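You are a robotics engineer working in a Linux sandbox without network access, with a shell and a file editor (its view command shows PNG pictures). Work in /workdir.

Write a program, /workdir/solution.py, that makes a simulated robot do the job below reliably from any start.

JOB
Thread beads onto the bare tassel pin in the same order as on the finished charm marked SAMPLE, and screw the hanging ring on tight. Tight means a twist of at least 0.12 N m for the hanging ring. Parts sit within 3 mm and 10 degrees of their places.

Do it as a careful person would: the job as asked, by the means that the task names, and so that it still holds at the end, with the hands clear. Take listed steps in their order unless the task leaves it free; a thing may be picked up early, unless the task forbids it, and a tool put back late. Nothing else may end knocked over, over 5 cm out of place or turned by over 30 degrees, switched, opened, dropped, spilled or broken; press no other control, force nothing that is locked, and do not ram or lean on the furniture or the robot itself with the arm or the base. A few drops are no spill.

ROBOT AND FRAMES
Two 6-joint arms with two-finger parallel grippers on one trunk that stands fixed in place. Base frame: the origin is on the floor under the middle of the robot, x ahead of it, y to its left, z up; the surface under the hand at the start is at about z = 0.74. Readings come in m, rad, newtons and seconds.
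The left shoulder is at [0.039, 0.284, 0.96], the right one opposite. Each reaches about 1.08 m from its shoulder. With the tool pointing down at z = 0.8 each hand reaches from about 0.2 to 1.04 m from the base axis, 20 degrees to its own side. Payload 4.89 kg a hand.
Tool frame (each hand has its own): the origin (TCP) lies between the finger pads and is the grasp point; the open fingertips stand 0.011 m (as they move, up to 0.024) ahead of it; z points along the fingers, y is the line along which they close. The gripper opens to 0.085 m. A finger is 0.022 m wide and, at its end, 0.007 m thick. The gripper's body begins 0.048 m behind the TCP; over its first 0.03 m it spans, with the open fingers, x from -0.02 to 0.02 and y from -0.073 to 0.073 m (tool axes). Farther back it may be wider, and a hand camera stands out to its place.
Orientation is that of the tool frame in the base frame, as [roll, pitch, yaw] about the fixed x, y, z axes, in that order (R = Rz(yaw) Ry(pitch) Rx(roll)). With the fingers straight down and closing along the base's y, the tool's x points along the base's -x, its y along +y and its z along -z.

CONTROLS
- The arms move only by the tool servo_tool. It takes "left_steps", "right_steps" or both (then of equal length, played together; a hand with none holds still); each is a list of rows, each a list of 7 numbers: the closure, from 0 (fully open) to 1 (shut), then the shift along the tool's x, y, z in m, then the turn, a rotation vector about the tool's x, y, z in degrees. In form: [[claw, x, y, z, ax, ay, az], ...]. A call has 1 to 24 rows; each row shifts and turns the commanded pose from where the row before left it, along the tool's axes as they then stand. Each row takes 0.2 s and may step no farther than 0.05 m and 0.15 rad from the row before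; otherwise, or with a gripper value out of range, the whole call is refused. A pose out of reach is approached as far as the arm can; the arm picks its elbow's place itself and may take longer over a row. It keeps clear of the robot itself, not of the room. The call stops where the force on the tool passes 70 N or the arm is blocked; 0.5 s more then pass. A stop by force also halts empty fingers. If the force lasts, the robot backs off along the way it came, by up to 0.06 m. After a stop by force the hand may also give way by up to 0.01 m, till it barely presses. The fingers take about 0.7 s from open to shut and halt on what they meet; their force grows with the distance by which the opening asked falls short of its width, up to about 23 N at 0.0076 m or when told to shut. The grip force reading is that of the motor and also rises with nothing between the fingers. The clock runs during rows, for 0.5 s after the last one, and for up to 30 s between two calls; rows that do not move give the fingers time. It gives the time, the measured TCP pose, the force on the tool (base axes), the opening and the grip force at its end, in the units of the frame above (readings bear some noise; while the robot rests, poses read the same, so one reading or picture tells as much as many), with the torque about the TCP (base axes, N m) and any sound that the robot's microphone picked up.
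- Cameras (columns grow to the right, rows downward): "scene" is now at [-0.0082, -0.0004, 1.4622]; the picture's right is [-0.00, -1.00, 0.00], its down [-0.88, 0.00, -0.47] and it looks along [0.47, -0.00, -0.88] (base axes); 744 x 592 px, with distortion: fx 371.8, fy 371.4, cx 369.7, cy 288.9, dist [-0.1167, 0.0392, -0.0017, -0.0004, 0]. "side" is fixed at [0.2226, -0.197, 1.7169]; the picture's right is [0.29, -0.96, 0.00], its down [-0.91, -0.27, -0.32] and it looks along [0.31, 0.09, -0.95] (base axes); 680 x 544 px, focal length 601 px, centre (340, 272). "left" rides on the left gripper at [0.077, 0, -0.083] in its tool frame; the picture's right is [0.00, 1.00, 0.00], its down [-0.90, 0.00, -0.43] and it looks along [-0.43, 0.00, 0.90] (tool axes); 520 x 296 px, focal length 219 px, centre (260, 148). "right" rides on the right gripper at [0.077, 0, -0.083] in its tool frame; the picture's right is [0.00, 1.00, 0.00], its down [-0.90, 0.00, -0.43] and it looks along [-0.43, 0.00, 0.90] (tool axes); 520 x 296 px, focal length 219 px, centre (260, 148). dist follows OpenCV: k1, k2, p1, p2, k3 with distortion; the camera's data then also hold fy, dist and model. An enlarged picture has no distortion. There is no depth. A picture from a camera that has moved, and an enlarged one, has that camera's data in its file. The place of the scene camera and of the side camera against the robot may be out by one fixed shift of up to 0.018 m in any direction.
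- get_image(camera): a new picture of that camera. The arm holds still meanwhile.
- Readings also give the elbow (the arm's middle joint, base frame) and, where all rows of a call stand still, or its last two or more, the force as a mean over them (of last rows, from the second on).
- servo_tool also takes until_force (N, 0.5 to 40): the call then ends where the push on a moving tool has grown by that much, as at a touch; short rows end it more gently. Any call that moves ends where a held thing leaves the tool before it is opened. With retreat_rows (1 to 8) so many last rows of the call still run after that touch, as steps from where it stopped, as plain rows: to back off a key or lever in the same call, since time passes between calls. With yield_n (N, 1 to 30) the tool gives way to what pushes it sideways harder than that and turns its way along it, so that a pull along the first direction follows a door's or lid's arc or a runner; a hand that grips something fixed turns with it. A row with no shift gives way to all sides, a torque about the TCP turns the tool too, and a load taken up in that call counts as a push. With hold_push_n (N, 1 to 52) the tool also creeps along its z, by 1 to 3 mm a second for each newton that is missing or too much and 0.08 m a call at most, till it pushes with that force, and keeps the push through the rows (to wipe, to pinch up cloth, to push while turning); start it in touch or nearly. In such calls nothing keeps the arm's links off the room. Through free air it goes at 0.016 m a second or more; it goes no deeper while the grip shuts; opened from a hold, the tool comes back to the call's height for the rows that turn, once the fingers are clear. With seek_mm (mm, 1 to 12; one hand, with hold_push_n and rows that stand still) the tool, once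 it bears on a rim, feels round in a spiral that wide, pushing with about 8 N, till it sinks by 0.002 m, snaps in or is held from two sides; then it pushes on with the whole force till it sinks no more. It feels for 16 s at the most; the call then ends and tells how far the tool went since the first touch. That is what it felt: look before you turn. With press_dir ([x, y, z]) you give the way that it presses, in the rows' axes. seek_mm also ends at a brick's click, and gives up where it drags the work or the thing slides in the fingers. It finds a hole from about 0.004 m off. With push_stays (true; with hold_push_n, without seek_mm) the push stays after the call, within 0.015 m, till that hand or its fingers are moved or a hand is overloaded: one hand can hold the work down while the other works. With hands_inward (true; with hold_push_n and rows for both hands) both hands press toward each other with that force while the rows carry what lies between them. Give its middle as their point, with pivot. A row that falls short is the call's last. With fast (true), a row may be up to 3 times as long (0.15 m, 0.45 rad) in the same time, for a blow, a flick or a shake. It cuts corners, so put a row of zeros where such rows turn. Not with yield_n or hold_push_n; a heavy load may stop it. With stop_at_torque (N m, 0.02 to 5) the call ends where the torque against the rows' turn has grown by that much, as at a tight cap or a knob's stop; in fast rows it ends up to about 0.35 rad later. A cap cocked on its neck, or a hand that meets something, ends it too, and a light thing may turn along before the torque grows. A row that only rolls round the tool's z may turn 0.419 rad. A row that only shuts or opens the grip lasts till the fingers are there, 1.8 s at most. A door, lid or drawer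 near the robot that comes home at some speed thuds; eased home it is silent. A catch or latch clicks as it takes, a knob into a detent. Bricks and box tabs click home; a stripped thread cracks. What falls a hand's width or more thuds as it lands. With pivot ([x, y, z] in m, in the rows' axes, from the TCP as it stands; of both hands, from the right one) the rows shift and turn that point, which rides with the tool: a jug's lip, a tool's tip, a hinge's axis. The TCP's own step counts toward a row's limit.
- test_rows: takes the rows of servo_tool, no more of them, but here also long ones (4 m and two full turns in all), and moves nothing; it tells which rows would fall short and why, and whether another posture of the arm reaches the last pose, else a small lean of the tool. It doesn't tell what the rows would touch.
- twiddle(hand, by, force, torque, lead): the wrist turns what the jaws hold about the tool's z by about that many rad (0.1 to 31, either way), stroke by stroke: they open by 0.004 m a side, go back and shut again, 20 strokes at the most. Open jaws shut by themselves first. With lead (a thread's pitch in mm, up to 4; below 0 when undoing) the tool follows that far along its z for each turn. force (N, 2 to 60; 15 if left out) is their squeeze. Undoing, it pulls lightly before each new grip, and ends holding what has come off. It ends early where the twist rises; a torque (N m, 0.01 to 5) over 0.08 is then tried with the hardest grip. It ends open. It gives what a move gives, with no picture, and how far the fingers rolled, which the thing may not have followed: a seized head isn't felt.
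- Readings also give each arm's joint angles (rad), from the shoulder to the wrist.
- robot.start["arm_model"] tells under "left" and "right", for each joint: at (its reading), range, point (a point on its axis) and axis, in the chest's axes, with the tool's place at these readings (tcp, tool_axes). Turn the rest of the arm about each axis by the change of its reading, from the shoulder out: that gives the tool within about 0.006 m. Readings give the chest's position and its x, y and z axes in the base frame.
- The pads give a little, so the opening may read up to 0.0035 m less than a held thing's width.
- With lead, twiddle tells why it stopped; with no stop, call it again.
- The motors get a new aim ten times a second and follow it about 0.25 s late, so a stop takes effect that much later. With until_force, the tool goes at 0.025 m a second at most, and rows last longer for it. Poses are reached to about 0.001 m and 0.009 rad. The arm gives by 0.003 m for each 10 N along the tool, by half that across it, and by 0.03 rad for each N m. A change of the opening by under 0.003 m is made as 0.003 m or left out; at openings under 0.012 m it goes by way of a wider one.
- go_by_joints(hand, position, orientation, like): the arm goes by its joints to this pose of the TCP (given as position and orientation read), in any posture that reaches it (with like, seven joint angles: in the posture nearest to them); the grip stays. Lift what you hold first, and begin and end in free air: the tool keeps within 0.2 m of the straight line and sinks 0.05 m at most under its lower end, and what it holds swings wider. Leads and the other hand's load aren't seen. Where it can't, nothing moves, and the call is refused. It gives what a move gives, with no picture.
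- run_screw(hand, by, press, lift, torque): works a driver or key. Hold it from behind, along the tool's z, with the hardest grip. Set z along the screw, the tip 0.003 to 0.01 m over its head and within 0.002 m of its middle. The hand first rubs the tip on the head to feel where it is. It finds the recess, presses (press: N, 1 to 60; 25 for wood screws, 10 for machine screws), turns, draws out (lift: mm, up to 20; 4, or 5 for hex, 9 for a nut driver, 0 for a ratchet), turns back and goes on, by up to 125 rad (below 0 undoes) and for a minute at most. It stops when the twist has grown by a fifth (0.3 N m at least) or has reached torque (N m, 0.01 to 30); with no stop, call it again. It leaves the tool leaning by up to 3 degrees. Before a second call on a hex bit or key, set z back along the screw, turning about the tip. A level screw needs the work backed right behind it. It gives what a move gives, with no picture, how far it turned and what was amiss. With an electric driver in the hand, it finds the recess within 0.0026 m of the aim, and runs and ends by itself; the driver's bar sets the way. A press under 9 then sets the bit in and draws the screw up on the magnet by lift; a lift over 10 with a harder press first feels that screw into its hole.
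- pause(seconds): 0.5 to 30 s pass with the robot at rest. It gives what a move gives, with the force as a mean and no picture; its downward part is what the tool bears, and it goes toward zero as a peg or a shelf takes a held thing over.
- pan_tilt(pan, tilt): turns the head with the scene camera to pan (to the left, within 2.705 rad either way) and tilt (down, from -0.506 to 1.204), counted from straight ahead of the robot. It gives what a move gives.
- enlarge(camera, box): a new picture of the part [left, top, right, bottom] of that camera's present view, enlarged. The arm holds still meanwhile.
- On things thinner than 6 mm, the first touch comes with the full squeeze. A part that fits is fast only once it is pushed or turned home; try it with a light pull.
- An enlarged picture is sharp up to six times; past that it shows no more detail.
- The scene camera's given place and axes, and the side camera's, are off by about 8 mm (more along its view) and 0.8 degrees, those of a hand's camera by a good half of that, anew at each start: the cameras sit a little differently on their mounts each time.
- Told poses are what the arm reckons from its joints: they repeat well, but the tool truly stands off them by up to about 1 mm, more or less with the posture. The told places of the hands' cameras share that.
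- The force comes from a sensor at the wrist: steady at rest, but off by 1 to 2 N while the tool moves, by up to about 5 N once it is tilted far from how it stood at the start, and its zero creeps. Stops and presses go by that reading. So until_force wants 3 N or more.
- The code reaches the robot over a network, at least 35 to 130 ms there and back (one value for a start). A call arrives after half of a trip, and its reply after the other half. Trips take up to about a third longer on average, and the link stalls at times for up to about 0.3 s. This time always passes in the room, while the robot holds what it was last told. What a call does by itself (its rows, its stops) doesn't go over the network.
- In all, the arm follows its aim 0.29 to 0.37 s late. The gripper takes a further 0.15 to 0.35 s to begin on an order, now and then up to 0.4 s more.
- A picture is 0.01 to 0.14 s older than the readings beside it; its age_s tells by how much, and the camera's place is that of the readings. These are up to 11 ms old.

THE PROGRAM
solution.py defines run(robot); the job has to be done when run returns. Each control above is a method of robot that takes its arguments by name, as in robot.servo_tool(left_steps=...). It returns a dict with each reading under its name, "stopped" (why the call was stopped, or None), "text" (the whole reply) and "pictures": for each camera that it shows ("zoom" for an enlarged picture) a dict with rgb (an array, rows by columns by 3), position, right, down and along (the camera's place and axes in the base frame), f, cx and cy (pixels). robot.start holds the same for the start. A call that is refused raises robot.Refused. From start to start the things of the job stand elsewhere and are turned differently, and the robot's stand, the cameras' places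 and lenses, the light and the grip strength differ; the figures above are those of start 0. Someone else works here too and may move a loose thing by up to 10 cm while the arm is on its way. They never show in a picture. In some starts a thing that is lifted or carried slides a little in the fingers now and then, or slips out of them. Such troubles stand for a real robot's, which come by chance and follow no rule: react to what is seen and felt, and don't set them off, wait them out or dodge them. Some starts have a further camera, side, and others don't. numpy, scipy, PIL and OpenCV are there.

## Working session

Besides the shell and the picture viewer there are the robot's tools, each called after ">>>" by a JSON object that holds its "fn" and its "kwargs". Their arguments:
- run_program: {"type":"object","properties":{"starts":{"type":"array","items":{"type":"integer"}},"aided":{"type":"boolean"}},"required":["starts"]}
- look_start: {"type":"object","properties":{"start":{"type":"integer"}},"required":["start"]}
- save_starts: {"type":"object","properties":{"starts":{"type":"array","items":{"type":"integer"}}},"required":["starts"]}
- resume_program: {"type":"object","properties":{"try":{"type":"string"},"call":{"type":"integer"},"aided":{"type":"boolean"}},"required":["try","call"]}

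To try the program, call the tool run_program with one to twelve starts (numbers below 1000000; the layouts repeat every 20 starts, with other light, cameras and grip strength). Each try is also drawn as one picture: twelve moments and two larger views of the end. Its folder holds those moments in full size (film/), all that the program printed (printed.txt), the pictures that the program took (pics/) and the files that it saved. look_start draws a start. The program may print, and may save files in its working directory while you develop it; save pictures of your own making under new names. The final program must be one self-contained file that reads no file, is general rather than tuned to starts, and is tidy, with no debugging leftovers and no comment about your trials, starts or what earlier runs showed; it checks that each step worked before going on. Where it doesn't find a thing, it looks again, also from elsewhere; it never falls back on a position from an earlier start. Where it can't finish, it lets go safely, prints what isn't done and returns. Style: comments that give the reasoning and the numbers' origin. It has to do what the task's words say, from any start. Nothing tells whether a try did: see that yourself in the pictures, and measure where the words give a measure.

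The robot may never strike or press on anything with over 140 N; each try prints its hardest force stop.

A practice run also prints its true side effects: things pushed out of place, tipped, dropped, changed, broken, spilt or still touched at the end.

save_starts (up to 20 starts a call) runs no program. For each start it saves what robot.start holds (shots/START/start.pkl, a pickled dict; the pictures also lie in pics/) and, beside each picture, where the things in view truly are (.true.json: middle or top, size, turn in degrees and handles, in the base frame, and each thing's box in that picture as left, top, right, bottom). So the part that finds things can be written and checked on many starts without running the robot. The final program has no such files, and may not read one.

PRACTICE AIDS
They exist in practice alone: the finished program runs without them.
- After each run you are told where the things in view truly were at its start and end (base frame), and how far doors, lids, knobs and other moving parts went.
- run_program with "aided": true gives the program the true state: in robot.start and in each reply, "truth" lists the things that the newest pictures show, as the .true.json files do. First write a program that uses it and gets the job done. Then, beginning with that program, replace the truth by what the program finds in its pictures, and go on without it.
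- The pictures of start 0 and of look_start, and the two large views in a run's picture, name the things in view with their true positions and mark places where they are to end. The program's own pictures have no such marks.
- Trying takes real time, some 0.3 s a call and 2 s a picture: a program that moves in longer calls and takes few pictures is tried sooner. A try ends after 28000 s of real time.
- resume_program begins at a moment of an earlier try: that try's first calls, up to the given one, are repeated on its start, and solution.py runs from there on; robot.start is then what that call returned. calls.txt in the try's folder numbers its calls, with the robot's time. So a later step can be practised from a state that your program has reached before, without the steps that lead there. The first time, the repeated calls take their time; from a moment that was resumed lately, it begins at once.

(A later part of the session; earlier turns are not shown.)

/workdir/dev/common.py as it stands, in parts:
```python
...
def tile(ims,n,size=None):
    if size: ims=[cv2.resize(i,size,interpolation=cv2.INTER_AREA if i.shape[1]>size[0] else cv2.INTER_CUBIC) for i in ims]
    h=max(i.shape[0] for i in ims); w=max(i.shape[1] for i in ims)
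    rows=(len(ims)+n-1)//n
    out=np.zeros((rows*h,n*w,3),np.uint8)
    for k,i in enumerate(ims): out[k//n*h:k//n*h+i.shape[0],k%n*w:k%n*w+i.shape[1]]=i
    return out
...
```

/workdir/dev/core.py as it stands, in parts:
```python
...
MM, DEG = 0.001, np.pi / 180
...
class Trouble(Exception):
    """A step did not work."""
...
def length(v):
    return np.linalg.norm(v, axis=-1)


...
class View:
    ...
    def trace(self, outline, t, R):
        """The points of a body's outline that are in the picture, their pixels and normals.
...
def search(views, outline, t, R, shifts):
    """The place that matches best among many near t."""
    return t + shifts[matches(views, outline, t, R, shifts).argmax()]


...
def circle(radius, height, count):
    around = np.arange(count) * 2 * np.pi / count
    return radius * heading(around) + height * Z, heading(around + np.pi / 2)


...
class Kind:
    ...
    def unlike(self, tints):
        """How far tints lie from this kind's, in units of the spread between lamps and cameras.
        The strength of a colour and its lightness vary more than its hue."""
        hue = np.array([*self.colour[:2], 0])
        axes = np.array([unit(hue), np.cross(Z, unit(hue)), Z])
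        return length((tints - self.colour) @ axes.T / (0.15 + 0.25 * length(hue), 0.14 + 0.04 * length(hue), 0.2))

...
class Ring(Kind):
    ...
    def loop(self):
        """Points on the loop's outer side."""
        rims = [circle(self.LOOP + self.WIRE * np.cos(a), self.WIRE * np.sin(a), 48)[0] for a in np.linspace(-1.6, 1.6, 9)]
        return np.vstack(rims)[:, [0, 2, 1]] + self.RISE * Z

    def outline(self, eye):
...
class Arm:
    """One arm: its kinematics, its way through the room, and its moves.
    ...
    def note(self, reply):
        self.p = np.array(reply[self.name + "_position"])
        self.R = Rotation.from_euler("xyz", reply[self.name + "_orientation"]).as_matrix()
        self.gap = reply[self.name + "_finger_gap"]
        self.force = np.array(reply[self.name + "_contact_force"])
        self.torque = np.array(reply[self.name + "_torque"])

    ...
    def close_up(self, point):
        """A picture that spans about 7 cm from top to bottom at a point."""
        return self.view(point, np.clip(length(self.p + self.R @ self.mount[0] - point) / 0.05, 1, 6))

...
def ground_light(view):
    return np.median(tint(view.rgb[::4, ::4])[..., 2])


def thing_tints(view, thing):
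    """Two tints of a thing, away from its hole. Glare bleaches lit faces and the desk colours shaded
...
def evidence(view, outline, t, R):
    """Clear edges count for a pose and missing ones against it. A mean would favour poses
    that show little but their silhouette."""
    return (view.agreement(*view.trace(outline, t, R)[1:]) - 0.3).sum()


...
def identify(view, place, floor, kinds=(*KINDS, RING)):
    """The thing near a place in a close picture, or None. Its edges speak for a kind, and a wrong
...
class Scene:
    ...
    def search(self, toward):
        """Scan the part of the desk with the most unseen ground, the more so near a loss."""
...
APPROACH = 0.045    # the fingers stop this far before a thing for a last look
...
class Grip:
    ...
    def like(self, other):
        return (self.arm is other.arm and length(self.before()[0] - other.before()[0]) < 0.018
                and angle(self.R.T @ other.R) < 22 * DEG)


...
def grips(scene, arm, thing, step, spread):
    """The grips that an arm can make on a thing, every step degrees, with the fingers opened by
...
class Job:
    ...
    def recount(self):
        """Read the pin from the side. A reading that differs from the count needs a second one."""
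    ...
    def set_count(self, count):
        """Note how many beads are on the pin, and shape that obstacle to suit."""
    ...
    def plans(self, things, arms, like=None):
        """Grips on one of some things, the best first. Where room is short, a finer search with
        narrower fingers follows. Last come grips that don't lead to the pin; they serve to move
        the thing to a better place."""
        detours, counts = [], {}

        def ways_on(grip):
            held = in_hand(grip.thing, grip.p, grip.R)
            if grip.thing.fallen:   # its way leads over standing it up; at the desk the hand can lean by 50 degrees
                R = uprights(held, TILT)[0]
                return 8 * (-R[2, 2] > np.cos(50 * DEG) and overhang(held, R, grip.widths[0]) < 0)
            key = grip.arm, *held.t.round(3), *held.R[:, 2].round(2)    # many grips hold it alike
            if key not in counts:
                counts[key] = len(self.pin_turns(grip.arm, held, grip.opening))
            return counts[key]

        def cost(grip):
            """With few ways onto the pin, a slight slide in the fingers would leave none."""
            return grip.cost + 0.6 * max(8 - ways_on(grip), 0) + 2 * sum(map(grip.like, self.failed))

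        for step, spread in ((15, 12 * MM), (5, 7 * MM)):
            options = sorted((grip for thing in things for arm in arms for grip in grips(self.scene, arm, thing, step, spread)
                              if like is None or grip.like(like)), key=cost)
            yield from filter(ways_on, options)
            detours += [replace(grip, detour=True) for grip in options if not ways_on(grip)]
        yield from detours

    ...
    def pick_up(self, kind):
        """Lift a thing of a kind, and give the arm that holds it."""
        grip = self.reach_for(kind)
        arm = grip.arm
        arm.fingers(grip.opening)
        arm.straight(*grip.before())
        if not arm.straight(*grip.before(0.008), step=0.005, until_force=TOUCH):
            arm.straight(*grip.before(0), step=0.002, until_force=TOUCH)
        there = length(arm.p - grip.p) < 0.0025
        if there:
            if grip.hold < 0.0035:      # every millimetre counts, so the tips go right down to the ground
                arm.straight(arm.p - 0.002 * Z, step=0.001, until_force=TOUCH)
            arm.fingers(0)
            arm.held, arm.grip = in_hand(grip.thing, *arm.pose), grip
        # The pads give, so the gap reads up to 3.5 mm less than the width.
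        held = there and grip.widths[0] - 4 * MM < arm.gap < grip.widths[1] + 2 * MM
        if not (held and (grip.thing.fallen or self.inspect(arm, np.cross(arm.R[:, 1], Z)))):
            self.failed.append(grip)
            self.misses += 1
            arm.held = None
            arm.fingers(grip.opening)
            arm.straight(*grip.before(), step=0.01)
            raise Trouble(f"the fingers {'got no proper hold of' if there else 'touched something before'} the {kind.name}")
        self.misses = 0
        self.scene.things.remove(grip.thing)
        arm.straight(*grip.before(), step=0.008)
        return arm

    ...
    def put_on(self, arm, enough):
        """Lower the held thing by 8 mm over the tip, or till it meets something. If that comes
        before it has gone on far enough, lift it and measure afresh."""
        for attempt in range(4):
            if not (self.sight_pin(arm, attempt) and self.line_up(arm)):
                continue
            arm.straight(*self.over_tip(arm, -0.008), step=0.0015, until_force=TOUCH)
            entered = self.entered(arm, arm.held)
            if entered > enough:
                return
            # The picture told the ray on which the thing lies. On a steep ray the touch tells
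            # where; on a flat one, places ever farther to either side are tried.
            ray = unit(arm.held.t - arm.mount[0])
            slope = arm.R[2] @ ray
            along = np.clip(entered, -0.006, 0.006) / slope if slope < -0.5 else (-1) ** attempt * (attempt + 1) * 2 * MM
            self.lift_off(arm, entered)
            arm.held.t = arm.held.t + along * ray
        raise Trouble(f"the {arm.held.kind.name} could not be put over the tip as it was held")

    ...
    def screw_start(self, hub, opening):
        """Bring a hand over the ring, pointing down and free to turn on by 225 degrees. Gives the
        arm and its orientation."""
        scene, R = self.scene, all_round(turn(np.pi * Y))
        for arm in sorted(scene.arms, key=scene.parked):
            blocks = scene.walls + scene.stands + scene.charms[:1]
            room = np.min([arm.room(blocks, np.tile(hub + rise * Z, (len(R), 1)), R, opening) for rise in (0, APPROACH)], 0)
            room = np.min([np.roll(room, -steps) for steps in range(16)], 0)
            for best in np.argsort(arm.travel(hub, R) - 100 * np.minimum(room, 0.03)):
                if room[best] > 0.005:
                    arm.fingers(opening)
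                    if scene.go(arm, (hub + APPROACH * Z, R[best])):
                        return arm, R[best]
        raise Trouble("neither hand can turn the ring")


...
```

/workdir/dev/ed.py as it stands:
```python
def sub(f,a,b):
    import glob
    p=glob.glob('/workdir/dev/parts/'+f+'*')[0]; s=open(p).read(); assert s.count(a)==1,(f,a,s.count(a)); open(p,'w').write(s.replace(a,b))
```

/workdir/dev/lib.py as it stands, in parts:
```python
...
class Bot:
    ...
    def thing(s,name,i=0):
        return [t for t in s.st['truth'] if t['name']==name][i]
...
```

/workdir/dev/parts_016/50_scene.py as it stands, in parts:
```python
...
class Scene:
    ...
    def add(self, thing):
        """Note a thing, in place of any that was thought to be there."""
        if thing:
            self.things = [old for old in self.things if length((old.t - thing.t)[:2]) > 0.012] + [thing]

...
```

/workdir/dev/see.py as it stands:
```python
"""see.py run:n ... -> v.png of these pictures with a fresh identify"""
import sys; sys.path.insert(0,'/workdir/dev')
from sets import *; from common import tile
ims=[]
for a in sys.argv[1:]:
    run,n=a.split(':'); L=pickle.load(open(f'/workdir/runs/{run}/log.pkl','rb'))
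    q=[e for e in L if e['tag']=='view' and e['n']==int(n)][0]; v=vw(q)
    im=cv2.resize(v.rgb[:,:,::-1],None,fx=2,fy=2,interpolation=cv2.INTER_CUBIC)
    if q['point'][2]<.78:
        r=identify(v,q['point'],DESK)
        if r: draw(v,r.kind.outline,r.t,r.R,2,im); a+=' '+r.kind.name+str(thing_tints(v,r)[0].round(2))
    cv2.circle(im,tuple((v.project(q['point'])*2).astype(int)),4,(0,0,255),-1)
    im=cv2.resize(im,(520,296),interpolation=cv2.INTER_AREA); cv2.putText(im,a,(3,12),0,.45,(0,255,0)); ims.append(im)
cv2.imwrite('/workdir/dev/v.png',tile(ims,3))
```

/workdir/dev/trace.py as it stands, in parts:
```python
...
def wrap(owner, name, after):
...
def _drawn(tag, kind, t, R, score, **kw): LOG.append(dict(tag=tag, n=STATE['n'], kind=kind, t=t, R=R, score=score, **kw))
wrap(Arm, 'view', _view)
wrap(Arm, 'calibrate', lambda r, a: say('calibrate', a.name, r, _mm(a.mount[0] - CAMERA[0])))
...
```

View /workdir/dev/v.png

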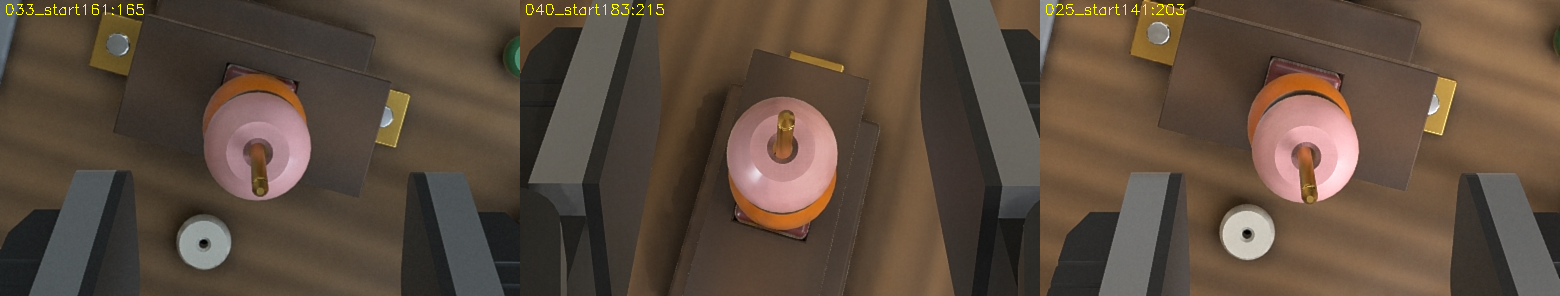

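```bash
cd /workdir; python - <<'E'
import sys; sys.path.insert(0,'dev')
from ed import sub
sub('45','''def thing_tints(view, thing):
    """Two tints of a thing, away from its hole. Glare bleaches lit faces and the desk colours shaded
    ones, so the hue is that of its darkest or of its middle third; the lightness is the darkest's."""''',
'''def off_colour(view, thing):
    """How unlike its kind a thing looks, away from its hole. Glare bleaches lit faces and the desk tints
    shaded ones, so the hue is that of its darkest or its middle third; the lightness is the darkest's."""''')
sub('45','''    return np.array([(*hue[:2], dark[2] - ground_light(view)) for hue in (dark, middle)])
''','''    return thing.kind.unlike(np.array([(*hue[:2], dark[2] - ground_light(view)) for hue in (dark, middle)])).min()
''')
sub('45','''            worth = (evidence(view, kind.outline, thing.t, thing.R)
                     - 10 * kind.unlike(thing_tints(view, thing)).min() - 0.6 * aside / MM)
''','''            worth = evidence(view, kind.outline, thing.t, thing.R) - 10 * off_colour(view, thing) - 0.6 * aside / MM
''')
sub('70','''        place = np.r_[self.tip[:2], self.top + kind.height / 2]
        seen = identify(arm.close_up(place), place, self.top, [kind])
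        self.set_count(before + 1)
        if not seen or length(seen.t - place) > 0.004:
            self.recount()
''','''        # From above, the bead below can pass for this one; so any doubt is settled from the side.
        place = np.r_[self.tip[:2], self.top + kind.height / 2]
        view = arm.close_up(place)
        seen = identify(view, place, self.top, [kind])
        self.set_count(before + 1)
        if not seen or length(seen.t - place) > 0.004 or off_colour(view, seen) > 1.5:
            self.recount()
''')
E
sed -i 's/str(thing_tints(v,r)\[0\].round(2))/str(round(off_colour(v,r),1))/' dev/see.py
cat dev/parts/20*; cat dev/fault.py; cat dev/build.py
```

```text
# ---------------------------------------------------------------- pictures

def pick(image, uv):
    """An image's values at any array of pixel places."""
    flat = np.asarray(uv, np.float32).reshape(-1, 2)
    sheet = np.resize(flat, (len(flat) // 1024 + 1, 1024, 2))  # remap wants a 2-D map
    values = cv2.remap(image, sheet, None, cv2.INTER_LINEAR, borderMode=cv2.BORDER_REPLICATE)
    return values.reshape(sheet.size // 2, -1)[:len(flat)].reshape(np.shape(uv)[:-1] + image.shape[2:])


def tint(rgb):
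    """Colours as log ratios red/green and blue/green, which light and shade leave alone, and
    a log lightness that counts for less."""
    log = np.log(np.asarray(rgb, np.float32) + 4)
    return np.stack([log[..., 0] - log[..., 1], log[..., 2] - log[..., 1], 0.4 * log.mean(-1)], -1)


class View:
    """A picture with the pinhole camera that took it: its eye, and axes right, down, along."""

    def __init__(self, picture, eye, axes):
        self.rgb, self.f = picture["rgb"], picture["f"]
        self.centre = np.array([picture["cx"], picture["cy"]]) - 0.5
        self.eye, self.axes = eye, axes

    def within(self, p, R):
        """The same view, told in the frame of a pose."""
        view = copy.copy(self)
        view.eye, view.axes = (self.eye - p) @ R, R.T @ self.axes
        return view

    def project(self, points):
        seen = (points - self.eye) @ self.axes
        return seen[..., :2] / np.maximum(seen[..., 2:], 1e-3) * self.f + self.centre

    def ray(self, uv):
        xy = (uv - self.centre) / self.f
        return np.concatenate([xy, np.ones_like(xy[..., :1])], -1) @ self.axes.T

    def at_height(self, uv, z):
        """Where pixels' rays meet a level plane."""
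        ray = self.ray(uv)
        return self.eye + ray * (z - self.eye[2]) / ray[..., 2:]

    def inside(self, uv, border=2):
        return ((uv > border) & (uv < np.array(self.rgb.shape[1::-1]) - 1 - border)).all(-1)

    @cached_property
    def edges(self):
        """The colour gradient's tensor (xx - yy, 2 xy, xx + yy), scaled so that 1 stands well
        above the picture's grain. The root evens out light and dark parts."""
        image = cv2.GaussianBlur(np.sqrt(self.rgb.astype(np.float32) + 8), (0, 0), 1.0)
        gx, gy = cv2.Sobel(image, cv2.CV_32F, 1, 0), cv2.Sobel(image, cv2.CV_32F, 0, 1)
        xx, xy, yy = dot(gx, gx), dot(gx, gy), dot(gy, gy)
        return np.dstack([xx - yy, 2 * xy, xx + yy]) / (6 * np.median(xx + yy) + 1e-6)

    def across(self, uv, normal):
        """The strength of edges that lie across a normal, and that of all edges there."""
        edge, (nu, nv) = pick(self.edges, uv), np.moveaxis(normal, -1, 0)
        return edge[..., 0] * (nu * nu - nv * nv) + edge[..., 1] * 2 * nu * nv, edge[..., 2]

    def agreement(self, uv, normal):
        """1 on a clear edge that runs as expected, 0 on none, -1 on one that crosses it."""
        strength, total = self.across(uv, normal)
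        return strength / (total + 1)

    def draw(self, points, tangents):
        """The pixels of points on edges, and the edges' normals there."""
        uv = self.project(points)
        return uv, unit(self.project(points + 1e-4 * tangents) - uv)[..., ::-1] * (-1, 1)

    def trace(self, outline, t, R):
        """The points of a body's outline that are in the picture, their pixels and normals.
        An outline gives points and tangents in the body's frame for an eye in that frame."""
        points, tangents = outline((self.eye - t) @ R)
        points = t + points @ R.T
        uv, normal = self.draw(points, tangents @ R.T)
        keep = self.inside(uv)
        return points[keep], uv[keep], normal[keep]


def matches(views, outline, t, R, shifts):
    """How well a body's outline agrees with the edges in the views, up to 1, for each shift."""
    scores = []
    for view in views:
        points, _, normal = view.trace(outline, t, R)
        scores.append(view.agreement(view.project(points + shifts[:, None]), normal))
    scores = np.concatenate(scores, 1)
    return scores.sum(1) / max(scores.shape[1], 20)


def match(views, outline, t, R):
    return matches(views, outline, t, R, np.zeros((1, 3)))[0]


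def search(views, outline, t, R, shifts):
    """The place that matches best among many near t."""
    return t + shifts[matches(views, outline, t, R, shifts).argmax()]


def lattice(step, *spans):
    """Shifts on a grid, out to the given vectors and their opposites."""
    counts = [np.linspace(-1, 1, 2 * int(np.ceil(length(span) / step)) + 1) for span in spans]
    return np.stack(grid(*counts), -1) @ np.array(spans)


def fit(views, outline, t0, R0, slack, reaches=(6, 4, 3, 2, 1.5, 1.5)):
    """Draw a body's outline onto the edges of the views, and give its pose and its match.

    Each outline point looks along its normal for an edge, within ever fewer pixels, and a
    robust least-squares step moves the body. slack says how far it may plausibly be off:
    three shifts and three turns, along and about the axes of the views' frame."""
    change, prior = np.zeros(6), 1 / np.square(slack)
    for reach in reaches:
        t, R = t0 + change[:3], turn(change[3:]) @ R0
        slopes, misses, weights = [], [], []
        for view in views:
            points, uv, normal = view.trace(outline, t, R)
            if len(uv) == 0:
                continue
            offset = np.arange(-reach - 0.5, reach + 0.51, 0.5)
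            strength, _ = view.across(uv[:, None] + offset[:, None] * normal[:, None], normal[:, None])
            strength = np.log1p(np.maximum(strength, 0))
            left, middle, right = strength[:, :-2], strength[:, 1:-1], strength[:, 2:]
            worth = (((middle >= left) & (middle > right)) * np.minimum(middle, 2.5)
                     * np.exp(-0.5 * (offset[1:-1] / reach) ** 2))
            best = np.arange(len(uv)), worth.argmax(1)
            bend = np.minimum(left[best] - 2 * middle[best] + right[best], -1e-6)
            misses.append(offset[1:-1][best[1]] + np.clip((left - right)[best] / bend / 4, -0.25, 0.25))
            weights.append(np.minimum(worth[best], 1))
            seen = (points - view.eye) @ view.axes
            slope = np.c_[normal, -dot(normal, seen[:, :2]) / seen[:, 2]] @ view.axes.T * view.f / seen[:, 2:]
            slopes.append(np.c_[slope, np.cross(points - t, slope)])
        if not slopes:
            break
        slope, miss, weight = map(np.concatenate, (slopes, misses, weights))
        step = np.zeros(6)
        for _ in range(4):
            # The 4 allows for neighbouring points erring together.
            heavy = slope.T * weight / (1 + (3 * (miss - slope @ step) / reach) ** 2) / 4
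            step = np.linalg.solve(heavy @ slope + np.diag(prior), heavy @ miss - prior * change)
        change += step
    t, R = t0 + change[:3], turn(change[3:]) @ R0
    return t, R, match(views, outline, t, R)


def segments(pairs, step):
    """Points and tangents along straight edges."""
    parts = []
    for a, b in np.asarray(pairs, float):
        count = max(2, int(length(b - a) / step))
        parts.append((a + np.outer((np.arange(count) + 0.5) / count, b - a), np.tile(unit(b - a), (count, 1))))
    return join(*parts)


def circle(radius, height, count):
    around = np.arange(count) * 2 * np.pi / count
    return radius * heading(around) + height * Z, heading(around + np.pi / 2)


def box_edges(low, high, eye):
    """The edges of a box that can be seen from an eye."""
    ends, pairs = np.array([low, high], float), []
    for k, a, b in zip(*grid(range(3), (0, 1), (0, 1))):
        i, j = (k + 1) % 3, (k + 2) % 3
        if (eye[i] - ends[a, i]) * (2 * a - 1) > 0 or (eye[j] - ends[b, j]) * (2 * b - 1) > 0:
            edge = ends.copy()
            edge[:, i], edge[:, j] = ends[a, i], ends[b, j]
            pairs.append(edge)
    return pairs


def silhouette(cloud, eye, count):
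    """Points and tangents round a convex cloud as an eye sees it."""
    look = unit(cloud.mean(0) - eye)
    frame = swing(Z, look)
    seen = (cloud - eye) @ frame
    flat = seen[:, :2] / seen[:, 2:]
    hull = cv2.convexHull((flat * 1e3).astype(np.float32), returnPoints=False).ravel()
    hull = np.r_[hull, hull[0]]
    way = np.r_[0, np.cumsum(length(np.diff(flat[hull], axis=0)))]
    marks = (np.arange(count) + 0.5) * way[-1] / count
    k = np.searchsorted(way, marks) - 1
    run = cloud[hull[k + 1]] - cloud[hull[k]]
    return cloud[hull[k]] + run * ((marks - way[k]) / np.diff(way)[k])[:, None], unit(run)

# ================================================================ DEV FAULTS (drop things on purpose, to practise the recovery)
PLAN = __PLAN__
def _drop(arm, where):
    say('FAULT drop', arm.held.kind.name, where, _mm(arm.p))
    was = arm.opening
    arm.opening = min(arm.gap + 0.012, OPEN); arm.play(arm.rows([arm.pose]))
    arm.opening = 0; arm.play(arm.rows([arm.pose]))
    raise Trouble(f'injected drop at {where}')
def _due(arm, where):
    if not arm.held: return
    for f in STATE['faults']:
        if f[1] == where and arm.held.kind.name.startswith(f[0]):
            STATE['faults'].remove(f); return f
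_follow = Arm.follow
def follow(arm, path, **k):
    if arm.held and not k and length(path[0][-1] - path[0][0]) > 0.1:
        f = _due(arm, 'carry')
        if f:
            n = max(2, int(len(path[0]) * f[2]))
            _follow(arm, (path[0][:n], path[1][:n])); _drop(arm, 'carry')
    return _follow(arm, path, **k)
Arm.follow = follow
def _after(name, where, get):
    f = getattr(Job, name)
    def g(*a, **k):
        r = f(*a, **k); arm = get(r, a)
        if _due(arm, where): _drop(arm, where)
        return r
    setattr(Job, name, g)
_after('pick_up', 'lift', lambda r, a: r)
_after('sight_pin', 'hover', lambda r, a: a[1])
_after('line_up', 'lined', lambda r, a: a[1])
_after('put_on', 'on', lambda r, a: a[1])
_plans = Job.plans
def plans(job, things, arms, like=None):
    if any(f[1] == 'stuck' and things[0].kind.name.startswith(f[0]) for f in STATE['faults']): return iter(())
    return _plans(job, things, arms, like)
Job.plans = plans
_nudge = Job.nudge
def nudge(job, thing):
    STATE['faults'] = [f for f in STATE['faults'] if not (f[1] == 'stuck' and thing.kind.name.startswith(f[0]))]
    say('NUDGE', thing.kind.name, _mm(thing.t)); return _nudge(job, thing)
Job.nudge = nudge
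_run2 = run
def run(robot):
    rng = np.random.default_rng(int(robot.start['pictures']['scene']['rgb'].sum()))
    STATE['faults'] = PLAN(rng); print('faults', STATE['faults'])
    _run2(robot)
"""no arg: core.py only; 'trace': solution.py with the dev trace; 'fault EXPR': with injected drops; 'final': clean solution.py"""
import glob,sys
src=''.join(open(f).read() for f in sorted(glob.glob('/workdir/dev/parts/*.py')))
open('/workdir/dev/core.py','w').write(src)
if sys.argv[1:]==['final']: open('/workdir/solution.py','w').write(src)
if sys.argv[1:]==['trace']: open('/workdir/solution.py','w').write(src+open('/workdir/dev/trace.py').read())
if sys.argv[1:2]==['fault']: open('/workdir/solution.py','w').write(src+open('/workdir/dev/trace.py').read()+open('/workdir/dev/fault.py').read().replace('__PLAN__','lambda r: '+sys.argv[2]))
if sys.argv[1:2]==['drill']: open('/workdir/solution.py','w').write(src+open('/workdir/dev/trace.py').read()+open('/workdir/dev/drill.py').read().replace('__PLAN__',sys.argv[2]))
```

```bash
cd /workdir; python - <<'E'
import sys; sys.path.insert(0,'dev')
from ed import sub
sub('30','''        if score > 0.65:    # a right fit matches 0.85 or better
''','''        if score > 0.65:    # the pads are near and sharp, so most of their edges must show
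''')
sub('30','''Inverse kinematics, elbow up as at the start. NaN''','''Inverse kinematics, with the elbow up. NaN''')
sub('50','''                if score > 0.42:    # stands match 0.4 to 0.7, other things under 0.35
''','''                if score > 0.42:    # brown on brown, only about half of a stand's edges show
''')
sub('70','''        Tells whether it was made out; true fits match 0.5 or better."""''',
'''        Tells whether it was made out, allowing that up to half of its outline lies in shadow."""''')
sub('45','''    board's edges and corners. The faintest bead, the black disc in glare, differs by 0.09."""''',
'''    board's edges and corners. The threshold lets through the faintest bead, a black disc in glare."""''')
sub('45','''    colour or place against it. A clear view of a bead is worth 40, and the wood's grain under 5."""''',
'''    colour or place against it. Some 80 outline points make a clear bead worth about 40, while
    chance edges in the wood's grain add up to a tenth of that."""''')
sub('70','''        except job.mishaps as mishap:
            print(f"Stopped''','''        except Exception as mishap:     # whatever it was, the hands are still emptied and drawn back
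            print(f"Stopped''')
E
python dev/build.py; python - <<'E'
import ast,re
src=open('/workdir/dev/core.py').read(); t=ast.parse(src)
for i,l in enumerate(src.splitlines(),1):
    if len(l)>120: print(i,len(l),l.strip()[:60])
defs=set()
for n in ast.walk(t):
    if isinstance(n,(ast.FunctionDef,ast.ClassDef)): defs.add(n.name)
    if isinstance(n,ast.alias): defs.add(n.asname or n.name)
    if isinstance(n,ast.Name) and isinstance(n.ctx,ast.Store) and n.id.isupper(): defs.add(n.id)
    if isinstance(n,ast.Attribute) and isinstance(n.ctx,ast.Store): defs.add(n.attr)
loads={n.id for n in ast.walk(t) if isinstance(n,ast.Name) and isinstance(n.ctx,ast.Load)}|{n.attr for n in ast.walk(t) if isinstance(n,ast.Attribute) and isinstance(n.ctx,ast.Load)}
print('unused',defs-loads)
for f in ast.walk(t):
    if isinstance(f,ast.FunctionDef):
        st={n.id for n in ast.walk(f) if isinstance(n,ast.Name) and isinstance(n.ctx,ast.Store)}|{a.arg for a in f.args.args}
        ld={n.id for n in ast.walk(f) if isinstance(n,ast.Name) and isinstance(n.ctx,ast.Load)}
        u={x for x in st-ld if not x.startswith('_') and x not in('self','cls')}
        if u: print(f.name,u)
print(len(src.splitlines()))
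for i,l in enumerate(src.splitlines(),1):
    if re.search(r'\b(trial|try |tries|run |runs|starts?|earlier|layout)\b',l) and ('#' in l or '"""' in l): print(i,l.strip())
E
```

```text
360 123 rims = [circle(self.LOOP + self.WIRE * np.cos(a), self.WIRE 
1530 126 options = sorted((grip for thing in things for arm in arms f
1600 124 raise Trouble(f"the fingers {'got no proper hold of' if ther
1726 121 along = np.clip(entered, -0.006, 0.006) / slope if slope < -
1837 124 room = np.min([arm.room(blocks, np.tile(hub + rise * Z, (len
unused {'force', '__init__'}
1854
181 """1 on a clear edge that runs as expected, 0 on none, -1 on one that crosses it."""
1201 """Something went missing near a place, so the search starts over from there."""
1341 # The tips start 4 mm behind the thing, and low, or they may ride up on it. Where need be, they
1786 """The hand's clockwise turn from the start, from -45 to 315 degrees."""
```

```bash
cd /workdir; python - <<'E'
import sys; sys.path.insert(0,'dev')
from ed import sub
sub('30','''        self.force = np.array(reply[self.name + "_contact_force"])
''','')
sub('25','''        rims = [circle(self.LOOP + self.WIRE * np.cos(a), self.WIRE * np.sin(a), 48)[0] for a in np.linspace(-1.6, 1.6, 9)]
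''','''        rims = [circle(self.LOOP + self.WIRE * np.cos(a), self.WIRE * np.sin(a), 48)[0]
                for a in np.linspace(-1.6, 1.6, 9)]
''')
sub('70','''            options = sorted((grip for thing in things for arm in arms for grip in grips(self.scene, arm, thing, step, spread)
                              if like is None or grip.like(like)), key=cost)
''','''            options = (grip for thing in things for arm in arms for grip in grips(self.scene, arm, thing, step, spread))
            options = sorted((grip for grip in options if like is None or grip.like(like)), key=cost)
''')
sub('70','''            raise Trouble(f"the fingers {'got no proper hold of' if there else 'touched something before'} the {kind.name}")
''','''            fault = "got no proper hold of" if there else "touched something before"
            raise Trouble(f"the fingers {fault} the {kind.name}")
''')
sub('70','''            along = np.clip(entered, -0.006, 0.006) / slope if slope < -0.5 else (-1) ** attempt * (attempt + 1) * 2 * MM
''','''            if slope < -0.5:
                along = np.clip(entered, -0.006, 0.006) / slope
            else:
                along = (-1) ** attempt * (attempt + 1) * 2 * MM
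''')
sub('70','''            room = np.min([arm.room(blocks, np.tile(hub + rise * Z, (len(R), 1)), R, opening) for rise in (0, APPROACH)], 0)
''','''            p = np.tile(hub, (len(R), 1))
            room = np.min([arm.room(blocks, p + rise * Z, R, opening) for rise in (0, APPROACH)], 0)
''')
s=open('dev/trace.py').read()
if '_note = Arm.note' not in s:
    s=s.replace("wrap(Arm, 'view', _view)","_note = Arm.note\ndef note(arm, r): _note(arm, r); arm.force = np.array(r[arm.name + '_contact_force'])\nArm.note = note\nwrap(Arm, 'view', _view)")
open('dev/trace.py','w').write(s)
E
python dev/build.py trace; awk 'length>120' dev/core.py; cp -r dev/parts dev/parts_ctx10
```

```text
(no output)
```

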